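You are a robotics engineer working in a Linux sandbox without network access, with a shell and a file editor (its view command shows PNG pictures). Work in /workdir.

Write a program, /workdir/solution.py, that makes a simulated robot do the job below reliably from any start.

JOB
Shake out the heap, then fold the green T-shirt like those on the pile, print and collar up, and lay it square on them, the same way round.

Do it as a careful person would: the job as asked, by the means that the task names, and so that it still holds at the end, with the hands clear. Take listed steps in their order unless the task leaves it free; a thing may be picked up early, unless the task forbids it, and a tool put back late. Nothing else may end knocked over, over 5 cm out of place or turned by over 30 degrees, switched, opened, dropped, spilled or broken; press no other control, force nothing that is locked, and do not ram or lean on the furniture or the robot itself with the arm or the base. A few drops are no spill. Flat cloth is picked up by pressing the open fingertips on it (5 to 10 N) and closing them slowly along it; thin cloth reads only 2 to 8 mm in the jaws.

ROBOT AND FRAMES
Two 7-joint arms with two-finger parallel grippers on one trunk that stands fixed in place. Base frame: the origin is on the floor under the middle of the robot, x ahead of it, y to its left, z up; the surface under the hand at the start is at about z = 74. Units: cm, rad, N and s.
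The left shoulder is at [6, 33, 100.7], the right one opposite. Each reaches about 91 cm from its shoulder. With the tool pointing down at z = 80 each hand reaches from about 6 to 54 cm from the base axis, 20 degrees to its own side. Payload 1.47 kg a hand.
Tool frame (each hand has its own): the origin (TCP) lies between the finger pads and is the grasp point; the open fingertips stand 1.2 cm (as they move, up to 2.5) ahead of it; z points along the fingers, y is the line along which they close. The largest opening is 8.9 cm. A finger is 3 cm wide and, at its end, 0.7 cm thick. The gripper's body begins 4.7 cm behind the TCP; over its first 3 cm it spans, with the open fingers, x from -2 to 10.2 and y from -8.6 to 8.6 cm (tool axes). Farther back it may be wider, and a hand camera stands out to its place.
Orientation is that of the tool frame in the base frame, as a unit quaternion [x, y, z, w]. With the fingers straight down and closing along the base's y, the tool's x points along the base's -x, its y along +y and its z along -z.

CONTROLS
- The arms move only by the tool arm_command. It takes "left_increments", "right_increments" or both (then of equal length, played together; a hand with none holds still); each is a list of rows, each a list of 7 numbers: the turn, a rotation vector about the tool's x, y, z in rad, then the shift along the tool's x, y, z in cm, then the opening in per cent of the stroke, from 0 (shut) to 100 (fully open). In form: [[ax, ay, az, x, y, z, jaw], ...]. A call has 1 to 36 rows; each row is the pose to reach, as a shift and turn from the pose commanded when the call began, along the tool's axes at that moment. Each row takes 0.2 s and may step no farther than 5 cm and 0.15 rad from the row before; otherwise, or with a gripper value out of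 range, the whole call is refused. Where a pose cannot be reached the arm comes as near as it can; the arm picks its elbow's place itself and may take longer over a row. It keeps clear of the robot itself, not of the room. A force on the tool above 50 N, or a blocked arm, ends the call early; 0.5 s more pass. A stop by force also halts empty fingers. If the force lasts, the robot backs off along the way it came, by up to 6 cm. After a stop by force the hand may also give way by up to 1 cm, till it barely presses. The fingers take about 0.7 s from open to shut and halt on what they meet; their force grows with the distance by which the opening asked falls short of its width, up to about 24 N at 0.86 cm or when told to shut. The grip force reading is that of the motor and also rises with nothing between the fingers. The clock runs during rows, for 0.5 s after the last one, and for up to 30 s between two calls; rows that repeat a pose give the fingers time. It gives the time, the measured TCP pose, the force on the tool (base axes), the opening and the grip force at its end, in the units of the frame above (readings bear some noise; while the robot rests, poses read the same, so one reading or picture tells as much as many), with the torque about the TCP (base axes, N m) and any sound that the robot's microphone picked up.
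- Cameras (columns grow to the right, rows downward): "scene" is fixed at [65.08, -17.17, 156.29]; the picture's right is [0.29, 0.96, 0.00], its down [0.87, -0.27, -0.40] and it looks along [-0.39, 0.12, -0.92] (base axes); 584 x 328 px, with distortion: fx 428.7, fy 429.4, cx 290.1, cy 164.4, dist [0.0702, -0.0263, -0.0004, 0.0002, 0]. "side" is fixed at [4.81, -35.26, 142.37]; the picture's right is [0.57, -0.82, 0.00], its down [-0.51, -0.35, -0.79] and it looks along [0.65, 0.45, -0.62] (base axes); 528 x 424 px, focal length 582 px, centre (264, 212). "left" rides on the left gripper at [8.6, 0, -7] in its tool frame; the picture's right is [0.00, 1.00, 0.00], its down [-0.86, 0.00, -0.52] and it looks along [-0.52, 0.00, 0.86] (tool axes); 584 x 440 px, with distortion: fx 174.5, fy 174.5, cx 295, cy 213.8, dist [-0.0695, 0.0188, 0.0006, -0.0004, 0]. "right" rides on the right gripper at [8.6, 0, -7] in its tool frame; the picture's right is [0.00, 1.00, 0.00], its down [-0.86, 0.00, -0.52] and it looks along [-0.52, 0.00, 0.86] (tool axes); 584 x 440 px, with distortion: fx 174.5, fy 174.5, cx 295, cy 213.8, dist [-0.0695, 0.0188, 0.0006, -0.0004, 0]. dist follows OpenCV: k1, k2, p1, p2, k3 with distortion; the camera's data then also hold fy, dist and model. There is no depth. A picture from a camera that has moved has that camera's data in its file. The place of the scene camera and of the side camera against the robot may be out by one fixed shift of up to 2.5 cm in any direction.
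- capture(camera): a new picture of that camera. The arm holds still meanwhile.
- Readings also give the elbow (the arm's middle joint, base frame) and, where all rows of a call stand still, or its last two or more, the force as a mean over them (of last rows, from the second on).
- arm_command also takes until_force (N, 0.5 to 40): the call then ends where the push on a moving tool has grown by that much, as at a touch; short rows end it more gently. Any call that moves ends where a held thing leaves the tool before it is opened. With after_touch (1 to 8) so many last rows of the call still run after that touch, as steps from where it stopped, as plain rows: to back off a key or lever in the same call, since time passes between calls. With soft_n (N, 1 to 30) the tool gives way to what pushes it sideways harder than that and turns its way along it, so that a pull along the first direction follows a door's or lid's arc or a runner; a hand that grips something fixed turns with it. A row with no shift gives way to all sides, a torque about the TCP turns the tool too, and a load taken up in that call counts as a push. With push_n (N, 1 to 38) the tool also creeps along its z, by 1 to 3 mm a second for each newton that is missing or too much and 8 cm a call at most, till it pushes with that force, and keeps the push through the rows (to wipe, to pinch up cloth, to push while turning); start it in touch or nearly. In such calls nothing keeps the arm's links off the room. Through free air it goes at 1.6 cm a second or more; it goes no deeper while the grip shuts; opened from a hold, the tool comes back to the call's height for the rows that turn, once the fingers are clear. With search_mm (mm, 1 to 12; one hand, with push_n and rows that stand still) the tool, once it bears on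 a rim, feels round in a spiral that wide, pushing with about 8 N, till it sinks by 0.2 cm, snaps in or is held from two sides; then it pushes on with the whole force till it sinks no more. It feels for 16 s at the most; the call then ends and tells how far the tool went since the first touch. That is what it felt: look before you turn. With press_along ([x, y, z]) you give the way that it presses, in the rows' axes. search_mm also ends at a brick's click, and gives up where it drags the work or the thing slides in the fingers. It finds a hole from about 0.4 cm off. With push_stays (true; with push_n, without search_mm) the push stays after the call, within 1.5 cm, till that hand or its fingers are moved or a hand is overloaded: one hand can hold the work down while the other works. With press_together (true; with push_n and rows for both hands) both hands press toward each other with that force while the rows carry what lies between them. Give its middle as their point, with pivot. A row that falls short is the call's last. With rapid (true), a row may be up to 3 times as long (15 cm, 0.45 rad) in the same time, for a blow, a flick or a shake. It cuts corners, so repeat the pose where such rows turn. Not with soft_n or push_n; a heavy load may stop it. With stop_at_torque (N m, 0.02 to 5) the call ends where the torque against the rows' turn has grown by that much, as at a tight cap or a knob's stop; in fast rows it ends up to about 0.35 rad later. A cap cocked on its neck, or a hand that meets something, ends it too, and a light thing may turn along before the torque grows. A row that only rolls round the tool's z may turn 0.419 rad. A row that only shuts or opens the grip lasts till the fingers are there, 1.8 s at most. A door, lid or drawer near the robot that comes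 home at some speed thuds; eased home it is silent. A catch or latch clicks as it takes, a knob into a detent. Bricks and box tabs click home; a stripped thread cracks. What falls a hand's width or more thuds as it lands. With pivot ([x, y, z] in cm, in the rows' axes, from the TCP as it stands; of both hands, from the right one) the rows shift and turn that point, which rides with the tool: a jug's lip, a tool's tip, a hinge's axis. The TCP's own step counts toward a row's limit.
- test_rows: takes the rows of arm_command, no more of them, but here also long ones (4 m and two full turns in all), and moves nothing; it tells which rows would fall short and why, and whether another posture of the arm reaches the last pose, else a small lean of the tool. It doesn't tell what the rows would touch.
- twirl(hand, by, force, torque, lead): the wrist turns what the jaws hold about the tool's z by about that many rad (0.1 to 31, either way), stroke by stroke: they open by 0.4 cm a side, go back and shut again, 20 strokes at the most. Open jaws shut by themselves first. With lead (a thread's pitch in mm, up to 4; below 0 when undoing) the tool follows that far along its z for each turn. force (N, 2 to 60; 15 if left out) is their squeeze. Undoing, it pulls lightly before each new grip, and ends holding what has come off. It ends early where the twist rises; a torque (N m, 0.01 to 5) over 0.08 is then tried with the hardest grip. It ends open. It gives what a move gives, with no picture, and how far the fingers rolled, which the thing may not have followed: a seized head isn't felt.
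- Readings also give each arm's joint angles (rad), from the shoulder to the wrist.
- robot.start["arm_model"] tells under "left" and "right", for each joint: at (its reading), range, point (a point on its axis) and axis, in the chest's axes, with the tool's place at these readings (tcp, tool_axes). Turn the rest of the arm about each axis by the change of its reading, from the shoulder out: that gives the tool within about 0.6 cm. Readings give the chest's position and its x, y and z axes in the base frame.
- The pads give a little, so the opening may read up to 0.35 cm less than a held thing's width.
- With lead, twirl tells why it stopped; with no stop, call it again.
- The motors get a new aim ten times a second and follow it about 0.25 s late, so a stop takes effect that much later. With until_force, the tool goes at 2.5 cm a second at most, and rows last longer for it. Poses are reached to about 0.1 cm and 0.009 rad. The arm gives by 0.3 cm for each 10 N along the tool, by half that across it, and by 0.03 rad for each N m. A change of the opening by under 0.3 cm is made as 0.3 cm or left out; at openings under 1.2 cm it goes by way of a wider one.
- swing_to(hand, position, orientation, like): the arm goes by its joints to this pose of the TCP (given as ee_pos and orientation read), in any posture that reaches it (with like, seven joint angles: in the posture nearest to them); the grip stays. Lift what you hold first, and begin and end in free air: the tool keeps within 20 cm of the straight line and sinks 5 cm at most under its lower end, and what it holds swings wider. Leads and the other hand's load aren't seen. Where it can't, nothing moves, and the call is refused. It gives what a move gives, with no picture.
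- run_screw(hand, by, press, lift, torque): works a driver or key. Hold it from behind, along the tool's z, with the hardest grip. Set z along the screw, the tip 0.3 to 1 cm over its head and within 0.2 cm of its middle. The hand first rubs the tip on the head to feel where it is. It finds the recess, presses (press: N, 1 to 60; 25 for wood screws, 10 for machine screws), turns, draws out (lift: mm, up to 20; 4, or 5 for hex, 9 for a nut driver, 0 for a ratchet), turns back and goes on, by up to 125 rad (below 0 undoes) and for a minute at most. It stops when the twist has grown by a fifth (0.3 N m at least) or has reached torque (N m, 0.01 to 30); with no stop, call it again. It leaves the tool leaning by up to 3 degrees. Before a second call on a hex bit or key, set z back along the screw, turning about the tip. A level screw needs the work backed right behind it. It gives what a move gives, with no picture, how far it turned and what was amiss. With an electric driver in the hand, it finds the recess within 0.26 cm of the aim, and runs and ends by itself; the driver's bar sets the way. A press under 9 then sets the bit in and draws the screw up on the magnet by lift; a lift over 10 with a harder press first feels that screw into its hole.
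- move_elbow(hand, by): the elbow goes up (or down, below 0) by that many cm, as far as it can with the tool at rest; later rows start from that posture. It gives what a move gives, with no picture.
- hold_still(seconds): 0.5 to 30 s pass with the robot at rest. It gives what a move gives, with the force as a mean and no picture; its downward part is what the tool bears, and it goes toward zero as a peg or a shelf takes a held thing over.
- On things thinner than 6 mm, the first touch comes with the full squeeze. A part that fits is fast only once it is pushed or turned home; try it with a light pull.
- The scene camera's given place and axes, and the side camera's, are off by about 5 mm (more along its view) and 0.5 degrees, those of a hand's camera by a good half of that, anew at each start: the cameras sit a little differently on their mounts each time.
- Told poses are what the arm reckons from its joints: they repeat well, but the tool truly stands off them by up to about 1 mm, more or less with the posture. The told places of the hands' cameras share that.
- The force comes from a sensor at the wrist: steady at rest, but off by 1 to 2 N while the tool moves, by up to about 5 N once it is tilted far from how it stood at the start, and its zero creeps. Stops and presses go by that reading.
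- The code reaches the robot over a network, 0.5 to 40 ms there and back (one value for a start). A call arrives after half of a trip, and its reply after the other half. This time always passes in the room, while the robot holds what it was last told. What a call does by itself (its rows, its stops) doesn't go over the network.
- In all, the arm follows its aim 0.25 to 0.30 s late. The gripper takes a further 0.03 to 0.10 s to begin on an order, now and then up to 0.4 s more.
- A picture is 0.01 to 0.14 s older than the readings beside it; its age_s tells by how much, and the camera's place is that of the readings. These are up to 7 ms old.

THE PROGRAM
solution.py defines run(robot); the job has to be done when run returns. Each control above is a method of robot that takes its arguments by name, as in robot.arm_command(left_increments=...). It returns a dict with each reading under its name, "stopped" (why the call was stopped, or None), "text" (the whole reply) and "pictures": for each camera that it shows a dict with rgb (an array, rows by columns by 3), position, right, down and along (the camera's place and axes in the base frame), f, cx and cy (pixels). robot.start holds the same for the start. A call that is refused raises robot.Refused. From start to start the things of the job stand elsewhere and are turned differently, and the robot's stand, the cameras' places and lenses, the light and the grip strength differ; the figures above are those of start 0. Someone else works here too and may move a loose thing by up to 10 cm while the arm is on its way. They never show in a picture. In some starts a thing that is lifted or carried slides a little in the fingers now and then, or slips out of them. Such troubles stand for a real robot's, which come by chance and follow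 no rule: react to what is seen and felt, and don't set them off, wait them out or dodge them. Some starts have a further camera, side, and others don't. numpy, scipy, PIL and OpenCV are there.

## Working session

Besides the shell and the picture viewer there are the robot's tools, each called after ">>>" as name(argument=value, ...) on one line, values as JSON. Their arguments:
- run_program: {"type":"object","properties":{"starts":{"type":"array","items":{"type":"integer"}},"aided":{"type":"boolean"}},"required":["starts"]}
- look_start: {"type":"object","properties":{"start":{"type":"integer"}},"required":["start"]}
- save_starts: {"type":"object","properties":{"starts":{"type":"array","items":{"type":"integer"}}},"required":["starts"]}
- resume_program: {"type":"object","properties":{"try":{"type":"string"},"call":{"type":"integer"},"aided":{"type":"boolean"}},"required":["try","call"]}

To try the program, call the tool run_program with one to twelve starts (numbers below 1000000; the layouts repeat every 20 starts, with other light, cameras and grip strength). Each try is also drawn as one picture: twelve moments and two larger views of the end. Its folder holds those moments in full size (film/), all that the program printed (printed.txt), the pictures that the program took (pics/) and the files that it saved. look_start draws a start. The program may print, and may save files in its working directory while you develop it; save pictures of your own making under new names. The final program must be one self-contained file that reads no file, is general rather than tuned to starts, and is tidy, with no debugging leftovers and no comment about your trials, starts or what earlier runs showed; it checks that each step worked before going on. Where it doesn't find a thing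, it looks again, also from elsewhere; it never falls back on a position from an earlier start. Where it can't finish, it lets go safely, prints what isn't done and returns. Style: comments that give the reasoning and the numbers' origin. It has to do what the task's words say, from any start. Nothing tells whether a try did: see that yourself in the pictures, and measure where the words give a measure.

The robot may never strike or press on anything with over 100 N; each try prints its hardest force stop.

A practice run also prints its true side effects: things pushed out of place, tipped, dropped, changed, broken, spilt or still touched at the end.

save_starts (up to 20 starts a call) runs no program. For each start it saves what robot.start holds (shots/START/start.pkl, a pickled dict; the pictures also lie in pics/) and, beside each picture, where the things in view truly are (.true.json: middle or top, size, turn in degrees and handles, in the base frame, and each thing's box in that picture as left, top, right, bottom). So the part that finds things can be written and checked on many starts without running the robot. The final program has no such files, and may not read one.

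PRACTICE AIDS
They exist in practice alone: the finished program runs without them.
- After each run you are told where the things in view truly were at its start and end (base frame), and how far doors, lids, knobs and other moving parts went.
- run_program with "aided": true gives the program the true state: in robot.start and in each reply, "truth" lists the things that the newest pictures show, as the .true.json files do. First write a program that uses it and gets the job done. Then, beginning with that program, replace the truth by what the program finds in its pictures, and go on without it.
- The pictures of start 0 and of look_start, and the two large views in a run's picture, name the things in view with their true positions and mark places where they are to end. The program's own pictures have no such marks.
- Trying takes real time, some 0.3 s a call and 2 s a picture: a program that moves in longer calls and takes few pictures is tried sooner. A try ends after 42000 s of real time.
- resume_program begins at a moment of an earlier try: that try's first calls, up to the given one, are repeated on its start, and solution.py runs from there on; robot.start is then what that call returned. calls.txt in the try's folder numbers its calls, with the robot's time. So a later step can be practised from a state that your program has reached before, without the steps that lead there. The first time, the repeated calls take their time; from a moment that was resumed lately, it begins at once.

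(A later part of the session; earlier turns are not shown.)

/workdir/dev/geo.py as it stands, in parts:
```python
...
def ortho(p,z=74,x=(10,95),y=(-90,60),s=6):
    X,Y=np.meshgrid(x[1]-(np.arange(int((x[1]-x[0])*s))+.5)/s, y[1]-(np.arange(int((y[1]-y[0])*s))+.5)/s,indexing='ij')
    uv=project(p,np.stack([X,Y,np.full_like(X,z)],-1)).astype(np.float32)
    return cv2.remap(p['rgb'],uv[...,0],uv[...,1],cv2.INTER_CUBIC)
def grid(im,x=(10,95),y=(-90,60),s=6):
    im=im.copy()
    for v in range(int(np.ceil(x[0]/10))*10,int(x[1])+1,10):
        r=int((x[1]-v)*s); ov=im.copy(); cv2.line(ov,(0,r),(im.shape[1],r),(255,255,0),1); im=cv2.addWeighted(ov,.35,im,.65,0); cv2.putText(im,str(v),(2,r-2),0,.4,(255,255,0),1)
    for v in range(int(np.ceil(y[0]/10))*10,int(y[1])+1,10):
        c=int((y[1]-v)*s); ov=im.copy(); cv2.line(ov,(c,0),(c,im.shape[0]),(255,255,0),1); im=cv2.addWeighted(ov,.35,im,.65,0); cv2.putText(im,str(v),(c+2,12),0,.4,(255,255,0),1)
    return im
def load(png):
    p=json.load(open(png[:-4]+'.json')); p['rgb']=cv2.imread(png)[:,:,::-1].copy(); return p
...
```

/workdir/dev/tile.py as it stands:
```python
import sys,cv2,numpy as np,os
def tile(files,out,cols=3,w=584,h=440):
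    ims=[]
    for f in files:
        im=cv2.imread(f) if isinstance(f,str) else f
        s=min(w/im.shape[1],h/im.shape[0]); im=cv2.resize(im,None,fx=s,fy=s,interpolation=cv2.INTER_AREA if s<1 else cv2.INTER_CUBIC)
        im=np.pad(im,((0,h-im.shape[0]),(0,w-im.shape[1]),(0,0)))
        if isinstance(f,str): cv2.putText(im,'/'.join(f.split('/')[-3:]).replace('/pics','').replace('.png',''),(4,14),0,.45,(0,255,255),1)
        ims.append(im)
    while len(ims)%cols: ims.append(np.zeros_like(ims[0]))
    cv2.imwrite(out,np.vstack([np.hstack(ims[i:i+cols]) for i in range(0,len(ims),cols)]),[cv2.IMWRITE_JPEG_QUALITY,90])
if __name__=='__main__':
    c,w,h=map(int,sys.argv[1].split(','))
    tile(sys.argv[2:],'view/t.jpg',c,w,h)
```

```bash
cd /workdir; cat > dev/slog.sh <<'E'
sed -E "s/ q\[.*//; s/\{'rapid': True\}/R/; s/'//g; s/own_corners/oc/; s/, top_z.*//; s/cap \([a-z, ]*\)/cap/; s/centre: \[[^]]*\], //; s/ g[0-9.]+$//; s/, /,/g" $1 | paste -sd' ' | sed 's/ go rows/\ngo/g; s/  */ /g'
E
bash dev/slog.sh runs/005_start5/log.txt
```

```text
go rows 3 R real 4 t 1.3 dt 1.3 left [34.95,34.97,110.02] F[0.2,0.0,0.1] w8.88 right [37.95,-34.02,105.04] F[0.5,0.0,0.2] w8.88
go 7 R real 49 t 3.5 dt 2.2 right [46.03,-14.22,77.51] F[0.1,0.1,0.4] w5.96
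go 7 {push_n: 7} real 398 t 12.2 dt 8.7 right [46.18,-14.13,77.08] F[0.4,1.3,6.7] w0.64 cap {oc: [[43.5,-4.0,74.3],[54.1,-1.7,74.2],[46.2,-14.3,75.1],[46.1,2.7,74.1]],neck: [63.9,-6.7,74.4],lies_open: 0.12
go 13 R real 87 t 15.4 dt 3.2 left [32.06,37.99,112.03] F[0.0,0.0,-0.1] w8.88 right [50.77,-7.51,163.66] F[-1.0,-0.2,-1.6] w0.6 cap {oc: [[46.1,-5.5,96.0],[58.8,-1.1,118.2],[52.7,-6.7,164.0],[59.5,-0.1,101.5]],neck: [49.5,-9.3,132.0],lies_open: 0.08 hang 0 67.8507523908173
go 10 R real 93 t 18.6 dt 3.2 left [41.97,11.97,107.9] F[-0.2,0.0,0.1] w8.88 right [45.92,-34.98,106.72] F[-0.1,-0.8,-0.3] w0.52 cap {oc: [[47.9,-7.8,74.1],[57.8,-12.8,75.9],[47.9,-35.2,106.0],[59.6,2.0,74.1]],neck: [48.4,-30.7,74.3],lies_open: 0.18
go 7 R real 62 t 20.6 dt 2.0 left [48.62,-9.66,77.75] F[-1.4,0.6,5.9] w4.04
go 7 {push_n: 7} real 358 t 28.1 dt 7.5 left [48.68,-9.77,77.53] F[-0.7,-0.3,6.8] w0.0 cap {oc: [[48.1,-8.1,74.1],[57.6,-12.9,75.9],[47.9,-35.1,106.0],[59.5,2.0,74.1]],neck: [48.2,-30.7,74.3],lies_open: 0.17
go 11 R real 112 t 31.1 dt 3.0 left [33.73,20.58,129.79] F[0.1,0.0,0.0] w0.0 right [33.85,-43.93,130.02] F[-0.2,-0.7,-0.8] w0.48 cap {oc: [[42.2,-31.9,74.1],[44.5,-48.1,81.1],[35.3,-44.1,128.6],[54.0,-39.2,74.1]],neck: [32.0,-42.8,93.7],lies_open: 0.11
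go 14 R real 130 t 35.3 dt 4.2 left [82.18,20.82,81.09] F[0.0,0.1,-0.1] w0.0 right [82.05,-43.7,81.01] F[-0.4,-0.3,0.3] w0.48 cap {oc: [[42.2,-32.0,74.1],[46.1,-48.6,74.6],[82.8,-43.8,79.1],[55.0,-37.8,74.1]],neck: [50.6,-44.3,78.5],lies_open: 0.2
go 9 R real 46 t 39.0 dt 3.7 left [42.08,10.08,119.81] F[-0.1,0.0,0.1] w8.84 right [42.06,-33.91,120.01] F[0.0,0.0,0.3] w8.88 cap {oc: [[42.2,-32.0,74.1],[46.1,-48.6,74.6],[82.7,-42.9,76.4],[55.0,-37.8,74.1]],neck: [50.4,-44.3,78.6],lies_open: 0.2 shoulders [(array([ 53.37827121,-41.82266886]),array([ 0.81627121,-0.57766886])),(array([ 65.537697 ,-42.64293801]),array([-0.043303 , 0.99906199]))]
go 11 R real 4 t 41.1 dt 2.1 left [48.8,-21.41,97.98] F[-0.1,0.1,-0.1] w7.12 right [56.71,-39.35,97.44] F[-0.1,0.1,0.3] w7.08 !! left hand out of reach,approached as far as the arm can: row 5 (row 5: the arm is stretched; short by 1.2 cm and 0.017 rad)
go 7 {push_n: 7} real 6 t 44.2 dt 3.1 left [48.86,-21.4,96.74] F[0.0,0.0,0.0] w0.0 right [56.78,-39.39,96.23] F[0.0,-0.1,0.2] w0.0 cap {oc: [[42.2,-32.0,74.1],[46.1,-48.6,74.6],[82.7,-42.9,76.4],[55.0,-37.8,74.1]],neck: [50.4,-44.3,78.6],lies_open: 0.2
go 11 R real 5 t 46.0 dt 1.8 left [48.61,-21.32,98.45] F[-0.1,0.1,-0.4] w0.0 right [56.76,-39.38,103.16] F[0.3,0.2,-0.1] w0.0 !! left hand out of reach,approached as far as the arm can: row 1 (row 1: the arm is stretched; short by 5.4 cm and 0.0 rad) cap {oc: [[42.2,-32.0,74.1],[46.1,-48.6,74.6],[82.7,-42.9,76.4],[55.0,-37.8,74.1]],neck: [50.4,-44.3,78.6],lies_open: 0.2
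go 20 R real 9 t 49.2 dt 3.2 STOP stopped in row 14 (left hand): the force on the tool passed its limit at 53 N (the readings are from after the stop) (hand on the other arm); the commanded pose is now the measured one left [45.32,-11.89,132.56] F[-0.7,-2.7,-4.4] w0.0 right [46.81,-29.14,134.3] F[-1.1,-1.6,0.1] w0.0 !! stops so far: 1,the hardest at 53 N cap {oc: [[42.2,-32.0,74.1],[46.1,-48.6,74.6],[82.7,-42.9,76.4],[55.0,-37.8,74.1]],neck: [50.4,-44.3,78.6],lies_open: 0.2
go 17 R real 3 t 50.2 dt 1.0 STOP stopped in row 3 (left hand): the force on the tool passed its limit at 68 N (the readings are from after the stop) (hand on the other arm); the commanded pose is now the measured one left [38.0,-10.41,133.48] F[-0.4,-0.1,-1.2] w0.0 right [39.0,-29.22,134.45] F[-1.5,0.4,0.5] w0.0 !! stops so far: 2,the hardest at 68 N
go 9 R real 7 t 53.9 dt 3.7 left [41.43,10.26,120.22] F[0.0,0.1,0.0] w8.88 right [42.07,-34.39,119.97] F[-0.1,-0.1,0.1] w8.88 !! stops so far: 2,the hardest at 68 N cap {oc: [[42.2,-32.0,74.1],[46.1,-48.6,74.6],[82.7,-42.9,76.4],[55.0,-37.8,74.1]],neck: [50.4,-44.3,78.6],lies_open: 0.2 W 17.051979357247653
go 9 R real 4 t 56.0 dt 2.1 right [17.98,-45.0,86.12] F[0.3,0.5,0.3] w5.96 !! right hand out of reach,approached as far as the arm can: row 6 (row 6: the arm would meet the robots body; short by 2.7 cm and 0.035 rad) !! stops so far: 2,the hardest at 68 N
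go 7 {push_n: 7} real 6 t 58.9 dt 2.9 right [18.0,-45.04,85.05] F[0.0,0.0,0.0] w0.0 !! stops so far: 2,the hardest at 68 N cap {oc: [[42.2,-32.0,74.1],[46.1,-48.6,74.6],[82.7,-42.9,76.4],[55.0,-37.8,74.1]],neck: [50.4,-44.3,78.6],lies_open: 0.2
go 9 {} real 2 t 59.7 dt 0.8 right [18.0,-45.05,85.06] F[0.0,0.0,0.0] w0.0 !! right hand out of reach,approached as far as the arm can: row 1 (row 1: the arm would meet the robots body; short by 3.1 cm and 0.0 rad) !! stops so far: 2,the hardest at 68 N cap {oc: [[42.2,-32.0,74.1],[46.1,-48.6,74.6],[82.7,-42.9,76.4],[55.0,-37.8,74.1]],neck: [50.4,-44.3,78.6],lies_open: 0.2
go 8 R real 4 t 62.1 dt 2.4 left [41.49,10.38,128.18] F[0.0,0.1,-0.2] w6.0 right [17.98,-45.03,89.03] F[0.0,0.0,-0.1] w6.0 !! right hand out of reach,approached as far as the arm can: row 3 (row 3: the arm would meet the robots body; short by 4.0 cm and 0.0 rad) !! stops so far: 2,the hardest at 68 N cap {oc: [[42.2,-32.0,74.1],[46.1,-48.6,74.6],[82.7,-42.9,76.4],[55.0,-37.8,74.1]],neck: [50.4,-44.3,78.6],lies_open: 0.2
```

```bash
cd /workdir; for s in 2 7; do echo == $s; bash dev/slog.sh runs/005_start$s/log.txt | cut -c1-420; done; ls runs/005_start2/pics/*.png | xargs -n1 basename | tr '\n' ' '; echo;  ls runs/005_start7/pics/*.png | xargs -n1 basename | tr '\n' ' '
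```

```text
== 2
go rows 3 R real 4 t 1.3 dt 1.3 left [35.03,35.07,109.94] F[-0.3,0.0,0.1] w8.88 right [37.97,-34.04,104.96] F[0.6,-0.3,0.6] w8.88
go 7 R real 55 t 3.4 dt 2.1 right [46.17,-14.13,77.64] F[0.1,-0.2,0.6] w5.97
go 7 {push_n: 7} real 248 t 7.5 dt 4.1 right [46.27,-14.08,77.14] F[0.2,0.3,6.4] w0.69 cap {oc: [[43.5,-4.0,74.3],[54.1,-1.8,74.2],[46.2,-14.3,75.0],[46.1,2.7,74.1]],neck: [63.9,-6.7,74.4],lies_open: 0.11
go 13 R real 88 t 10.7 dt 3.2 left [32.03,37.98,112.0] F[0.0,0.0,0.0] w8.88 right [50.36,-7.91,163.66] F[0.8,0.3,0.3] w0.63 cap {oc: [[46.9,-0.1,96.8],[59.8,-5.3,118.9],[52.4,-7.0,163.9],[62.4,-7.1,103.1]],neck: [48.7,-8.3,135.6],lies_open: 0.08 hang 0 67.40346652806515
go 10 R real 78 t 14.2 dt 3.5 left [41.98,11.97,108.01] F[-0.2,0.2,-0.3] w8.88 right [45.95,-34.92,106.24] F[0.4,0.0,0.8] w0.59 cap {oc: [[45.4,6.1,74.9],[57.2,-18.0,74.9],[47.9,-35.1,105.3],[60.9,-4.3,74.1]],neck: [46.8,-34.9,75.4],lies_open: 0.23
go 6 R real 49 t 16.0 dt 1.8 left [45.66,4.16,77.07] F[0.0,-0.3,0.2] w5.97
go 7 {push_n: 7} real 121 t 19.8 dt 3.8 left [45.84,4.01,76.99] F[0.1,-1.0,6.6] w0.53 cap {oc: [[46.5,4.3,75.2],[57.4,-17.6,74.9],[47.9,-35.1,105.4],[61.2,-4.3,74.1]],neck: [46.0,-33.9,75.6],lies_open: 0.23
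go 11 R real 90 t 22.6 dt 2.8 left [34.09,21.22,129.74] F[0.5,-2.5,-1.0] w0.49 right [34.15,-43.76,130.14] F[0.2,2.5,0.4] w0.59 cap {oc: [[35.4,21.8,128.5],[32.7,-7.5,99.9],[35.6,-43.8,128.6],[34.9,0.3,84.3]],neck: [33.4,-33.9,99.1],lies_open: 0.12
go 14 R real 181 t 26.4 dt 3.8 left [82.05,21.33,81.39] F[0.0,-2.7,0.4] w0.49 right [82.14,-44.32,81.11] F[-0.5,2.4,1.2] w0.53 cap {oc: [[82.7,21.9,79.7],[57.8,-7.5,75.7],[82.9,-44.4,79.2],[43.6,0.9,74.2]],neck: [55.7,-34.3,74.2],lies_open: 0.58
go 10 R real 122 t 29.5 dt 3.1 left [41.95,9.96,117.67] F[-0.6,0.0,0.1] w6.04 cap {oc: [[84.3,19.0,76.6],[57.8,-9.5,75.7],[82.8,-44.5,79.1],[44.5,0.0,74.3]],neck: [55.5,-35.9,74.2],lies_open: 0.59
go 7 R real 81 t 31.5 dt 2.0 left [46.24,-0.95,76.88] F[0.0,0.0,0.1] w6.04
go 7 {push_n: 7} real 273 t 40.0 dt 8.5 left [46.55,-1.16,76.61] F[1.5,-0.7,6.9] w0.49 cap {oc: [[83.9,19.6,76.6],[56.7,-9.0,75.7],[82.8,-44.5,79.1],[46.4,-1.2,74.2]],neck: [55.3,-34.9,74.3],lies_open: 0.58
go 12 R real 92 t 43.4 dt 3.4 left [34.03,10.62,133.47] F[0.1,-0.7,-0.8] w0.43 right [33.93,-44.02,133.82] F[0.8,0.0,0.1] w0.53 cap {oc: [[33.3,2.3,81.5],[39.7,-44.1,85.4],[35.4,-44.1,132.4],[35.9,10.6,131.8]],neck: [28.5,-19.1,116.9],lies_open: 0.18
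go 15 R real 104 t 47.8 dt 4.4 left [84.88,10.3,82.24] F[0.0,0.0,-0.7] w0.43 right [86.29,-43.96,81.42] F[-0.5,0.2,0.4] w0.53 !! left hand out of reach,approached as far as the arm can: row 15 (row 15: the arm is stretched; short by 1.7 cm and 0.017 rad) cap {oc: [[39.4,2.4,74.2],[44.8,-45.3,74.2],[87.0,-44.0,79.4],[85.9,10.2,80.0]],neck: [71.5,-19.2,75.3],lies_open: 0.66
go 10 R real 44 t 49.7 dt 1.9 left [84.65,10.37,87.21] F[-0.1,0.0,0.0] w5.97 right [86.31,-44.05,89.38] F[0.0,-0.3,1.0] w5.97 !! left hand out of reach,approached as far as the arm can: row 3 (row 3: the arm is stretched; short by 3.0 cm and 0.0 rad) cap {oc: [[39.4,2.4,74.2],[44.8,-45.3,74.2],[88.6,-47.1,77.2],[81.8,13.7,76.4]],neck: [71.3,-19.2,74.6],lies_open: 0.68
== 7
go rows 3 R real 5 t 2.0 dt 2.0 left [35.05,34.91,110.02] F[-0.1,0.0,0.0] w8.88 right [38.02,-34.01,104.98] F[0.0,-0.1,0.2] w8.88
go 7 R real 49 t 4.2 dt 2.2 right [46.12,-14.14,77.41] F[0.1,-0.2,0.5] w7.0
go 7 {push_n: 7} real 394 t 13.1 dt 8.9 right [46.24,-13.97,76.96] F[0.2,0.9,6.7] w0.79 cap {oc: [[43.5,-4.0,74.3],[54.1,-1.7,74.2],[46.3,-14.3,75.1],[46.0,2.7,74.1]],neck: [63.9,-6.9,74.4],lies_open: 0.12
go 13 R real 105 t 17.1 dt 4.0 left [32.06,38.12,112.02] F[-1.7,-1.0,-0.4] w8.88 right [50.49,-7.8,163.61] F[0.0,-0.6,-1.0] w0.72 cap {oc: [[49.8,-8.4,96.4],[56.4,0.0,118.7],[52.3,-7.2,164.1],[58.4,0.9,101.8]],neck: [54.2,-13.3,131.8],lies_open: 0.07 hang 0 67.21621976874333
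go 12 R real 94 t 20.1 dt 3.0 left [42.13,12.07,107.88] F[0.3,0.0,0.1] w8.88 right [46.02,-42.95,98.14] F[0.4,0.2,0.3] w0.72 cap {oc: [[47.5,-7.3,74.1],[57.1,-12.3,77.1],[47.8,-43.2,97.6],[59.9,3.8,74.2]],neck: [51.7,-29.4,74.2],lies_open: 0.22
go 7 R real 67 t 22.1 dt 2.0 left [59.08,1.74,77.07] F[-0.1,-0.4,1.0] w6.04
go 7 {push_n: 7} real 437 t 30.1 dt 8.0 left [59.32,1.64,77.05] F[0.2,-1.0,6.8] w0.53 cap {oc: [[48.1,-5.7,74.1],[57.9,-10.7,77.1],[47.9,-43.2,97.6],[59.2,2.1,74.2]],neck: [51.8,-27.9,74.2],lies_open: 0.21
go 13 R real 115 t 33.6 dt 3.5 left [26.31,14.6,135.66] F[-2.8,-2.2,-0.4] w0.43 right [26.05,-43.89,136.01] F[0.4,0.7,-0.4] w0.68 cap {oc: [[22.8,2.6,85.2],[23.5,-41.5,91.7],[27.3,-44.1,134.7],[28.7,14.7,132.4]],neck: [32.0,-15.3,119.9],lies_open: 0.19
go 15 R real 129 t 38.2 dt 4.6 left [76.21,15.0,85.0] F[-1.9,-1.8,0.1] w0.43 right [73.55,-44.17,86.61] F[0.0,1.4,-0.2] w0.68 !! right hand out of reach,approached as far as the arm can: row 14 (row 14: the arm is stretched; short by 3.1 cm and 0.017 rad) cap {oc: [[36.5,2.1,74.2],[42.4,-40.8,74.2],[74.2,-44.4,84.9],[77.3,15.0,81.0]],neck: [73.4,-16.0,74.2],lies_open: 0.61
go 9 R real 26 t 40.1 dt 1.9 left [76.18,15.09,88.96] F[-1.4,-0.5,0.4] w6.04 right [73.36,-44.21,88.73] F[0.1,0.3,0.3] w5.96 !! right hand out of reach,approached as far as the arm can: row 2 (row 2: the arm is stretched; short by 1.9 cm and 0.0 rad) cap {oc: [[36.4,2.1,74.2],[42.5,-40.8,74.2],[73.7,-45.7,74.8],[77.0,18.8,74.1]],neck: [73.3,-14.6,74.2],lies_open: 0.69 shoulders [(array([74.04508003, 1.20810491]),arra
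go 5 R real 3 t 42.2 dt 2.1 left [75.1,8.1,86.35] F[-0.6,-0.1,0.2] w7.44 right [73.27,-43.82,88.55] F[0.0,0.2,0.2] w7.48 !! right hand out of reach,approached as far as the arm can: row 1 (row 1: the arm is stretched; short by 7.4 cm and 0.227 rad)
go 7 {push_n: 7} real 5 t 45.4 dt 3.2 left [75.48,8.1,85.02] F[-0.8,-0.5,0.5] w0.0 right [73.35,-43.73,88.08] F[0.2,-0.1,-0.1] w0.0 cap {oc: [[36.4,2.1,74.2],[42.5,-40.8,74.2],[73.7,-45.7,74.8],[77.0,18.8,74.1]],neck: [73.3,-14.6,74.2],lies_open: 0.69
go 11 R real 3 t 46.4 dt 1.0 left [75.47,7.98,92.36] F[-0.8,-0.1,0.8] w0.0 right [73.36,-43.83,88.4] F[0.0,0.1,0.2] w0.0 !! right hand out of reach,approached as far as the arm can: row 1 (row 1: the arm is stretched; short by 6.7 cm and 0.0 rad) cap {oc: [[36.4,2.1,74.2],[42.5,-40.8,74.2],[73.7,-45.7,74.8],[77.0,18.8,74.1]],neck: [73.3,-14.6,74.2],lies_open: 0.69
go 13 R real 12 t 50.9 dt 4.5 left [45.07,-2.99,149.79] F[-4.5,-0.8,0.5] w0.0 right [44.99,-33.29,145.39] F[0.2,-0.1,0.3] w0.0 !! right hand out of reach,approached as far as the arm can: row 8 (row 8: the arm is stretched; short by 4.6 cm and 0.0 rad) cap {oc: [[36.4,2.1,74.2],[42.5,-40.8,74.2],[73.7,-45.7,74.8],[77.0,18.8,74.1]],neck: [73.3,-14.6,74.2],lies_open: 0.69
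go 22 R real 5 t 52.9 dt 2.0 left [51.86,-2.9,147.29] F[-4.4,-0.7,0.5] w0.0 right [47.6,-33.29,144.73] F[0.1,0.1,0.4] w0.0 !! right hand out of reach,approached as far as the arm can: row 1 (row 1: joint 6 at its end (1 is at the shoulder); short by 4.2 cm and 0.017 rad)
go 10 R real 5 t 55.4 dt 2.5 left [51.79,-2.83,149.09] F[-4.2,-0.5,0.6] w6.0 right [47.57,-33.28,144.82] F[0.0,-0.2,0.4] w6.0 !! left hand out of reach,approached as far as the arm can: row 2 (row 2: the arm is stretched; short by 2.2 cm and 0.0 rad) !! right hand out of reach,approached as far as the arm can: row 2 (row 2: joint 6 at its end (1 is at the shoulder); short by 3.9 cm and 0.0 rad) cap {oc: [[36.4,2.1,74
000_left.png 000_right.png 000_scene.png 000_side.png 005_right.png 006_scene.png 008_left.png 009_scene.png 010_side.png 012_left.png 013_scene.png 014_side.png 018_left.png 019_scene.png 021_scene.png 022_side.png 023_left.png 024_right.png 026_scene.png 027_side.png 029_left.png 030_scene.png 031_side.png 035_left.png 036_scene.png 038_scene.png 039_side.png 040_left.png 041_right.png 043_scene.png 044_side.png 046_left.png 047_right.png 048_scene.png 049_side.png 
000_left.png 000_right.png 000_scene.png 000_side.png 005_right.png 006_scene.png 008_left.png 009_scene.png 010_side.png 012_left.png 013_scene.png 014_side.png 018_left.png 019_scene.png 021_scene.png 022_side.png 023_left.png 024_right.png 026_scene.png 027_side.png 029_left.png 030_right.png 031_scene.png 032_side.png 036_left.png 037_right.png 038_scene.png 040_scene.png 041_side.png 043_scene.png 044_side.png 047_left.png 048_right.png 049_scene.png 050_side.png 
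```

View /workdir/runs/005_start7/film.png

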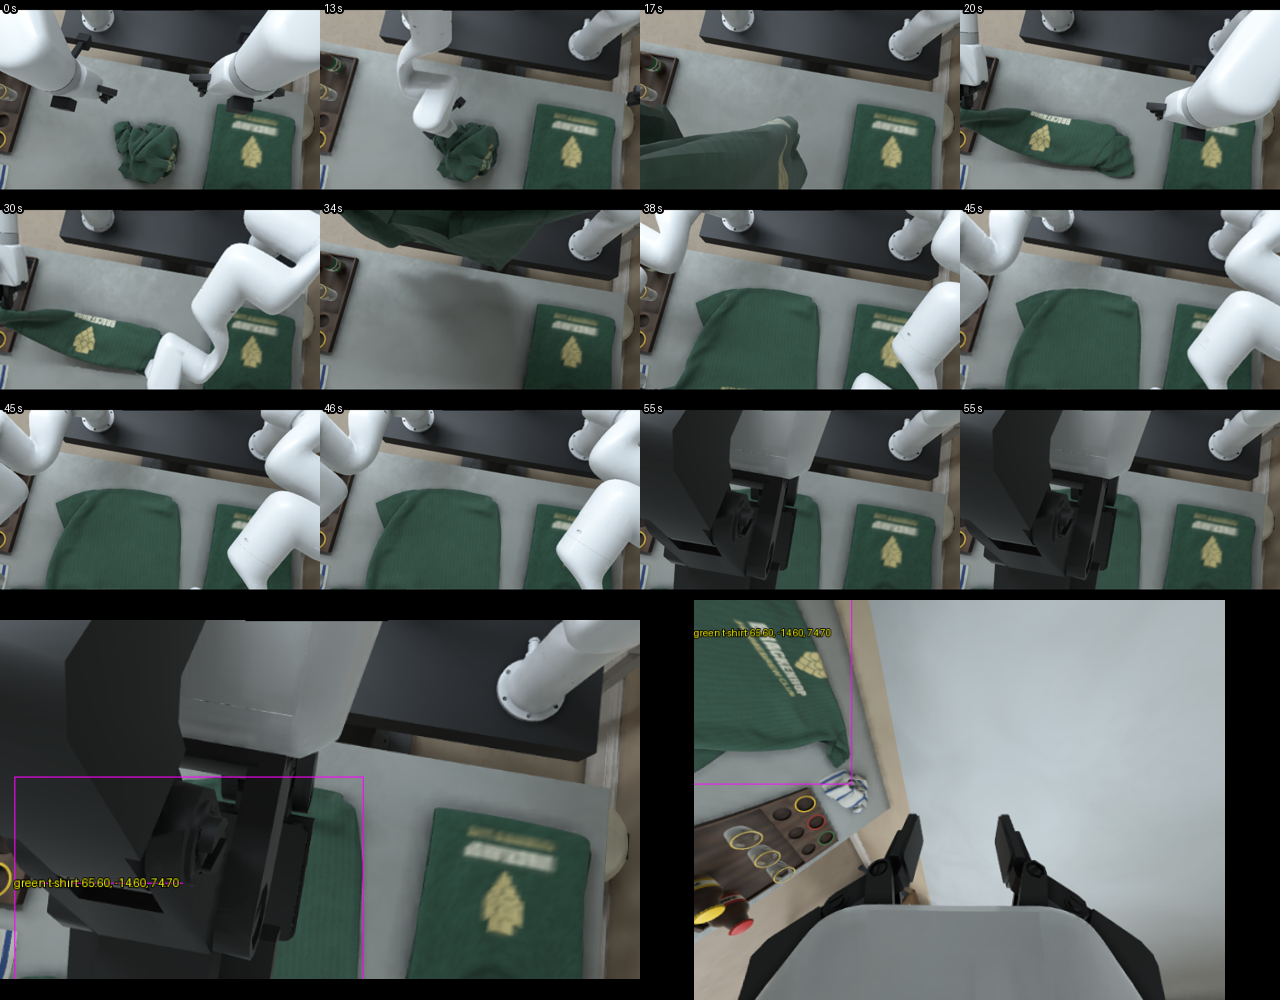

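```bash
cd /workdir; cat > dev/orth.py <<'E'
import sys; sys.path.insert(0,'/workdir/dev')
from geo import *; from tile import tile
k=dict(x=(15,100),y=(-60,45),s=6); ims=[]
for f in sys.argv[2:]:
    im=grid(ortho(load(f),74.4,**k),**k); im=np.clip(im.astype(float)*1.25,0,255).astype(np.uint8)[:,:,::-1].copy()
    cv2.putText(im,f.replace('runs/','').replace('/pics',''),(30,30),0,.5,(0,255,255),1); ims.append(im)
tile(ims,'view/t.jpg',int(sys.argv[1]),630,510)
E
python3 dev/orth.py 3 runs/005_start2/pics/{012_left,029_left,030_scene,046_left,048_scene}.png runs/005_start7/pics/{012_left,036_left,047_left,048_right}.png; cp view/t.jpg view/a.jpg;  python3 dev/tile.py 3,584,440 runs/005_start2/pics/{008_left,022_side,023_left,027_side,031_side,039_side,049_side}.png runs/005_start7/pics/{008_left,027_side}.png
```

```text
(no output)
```

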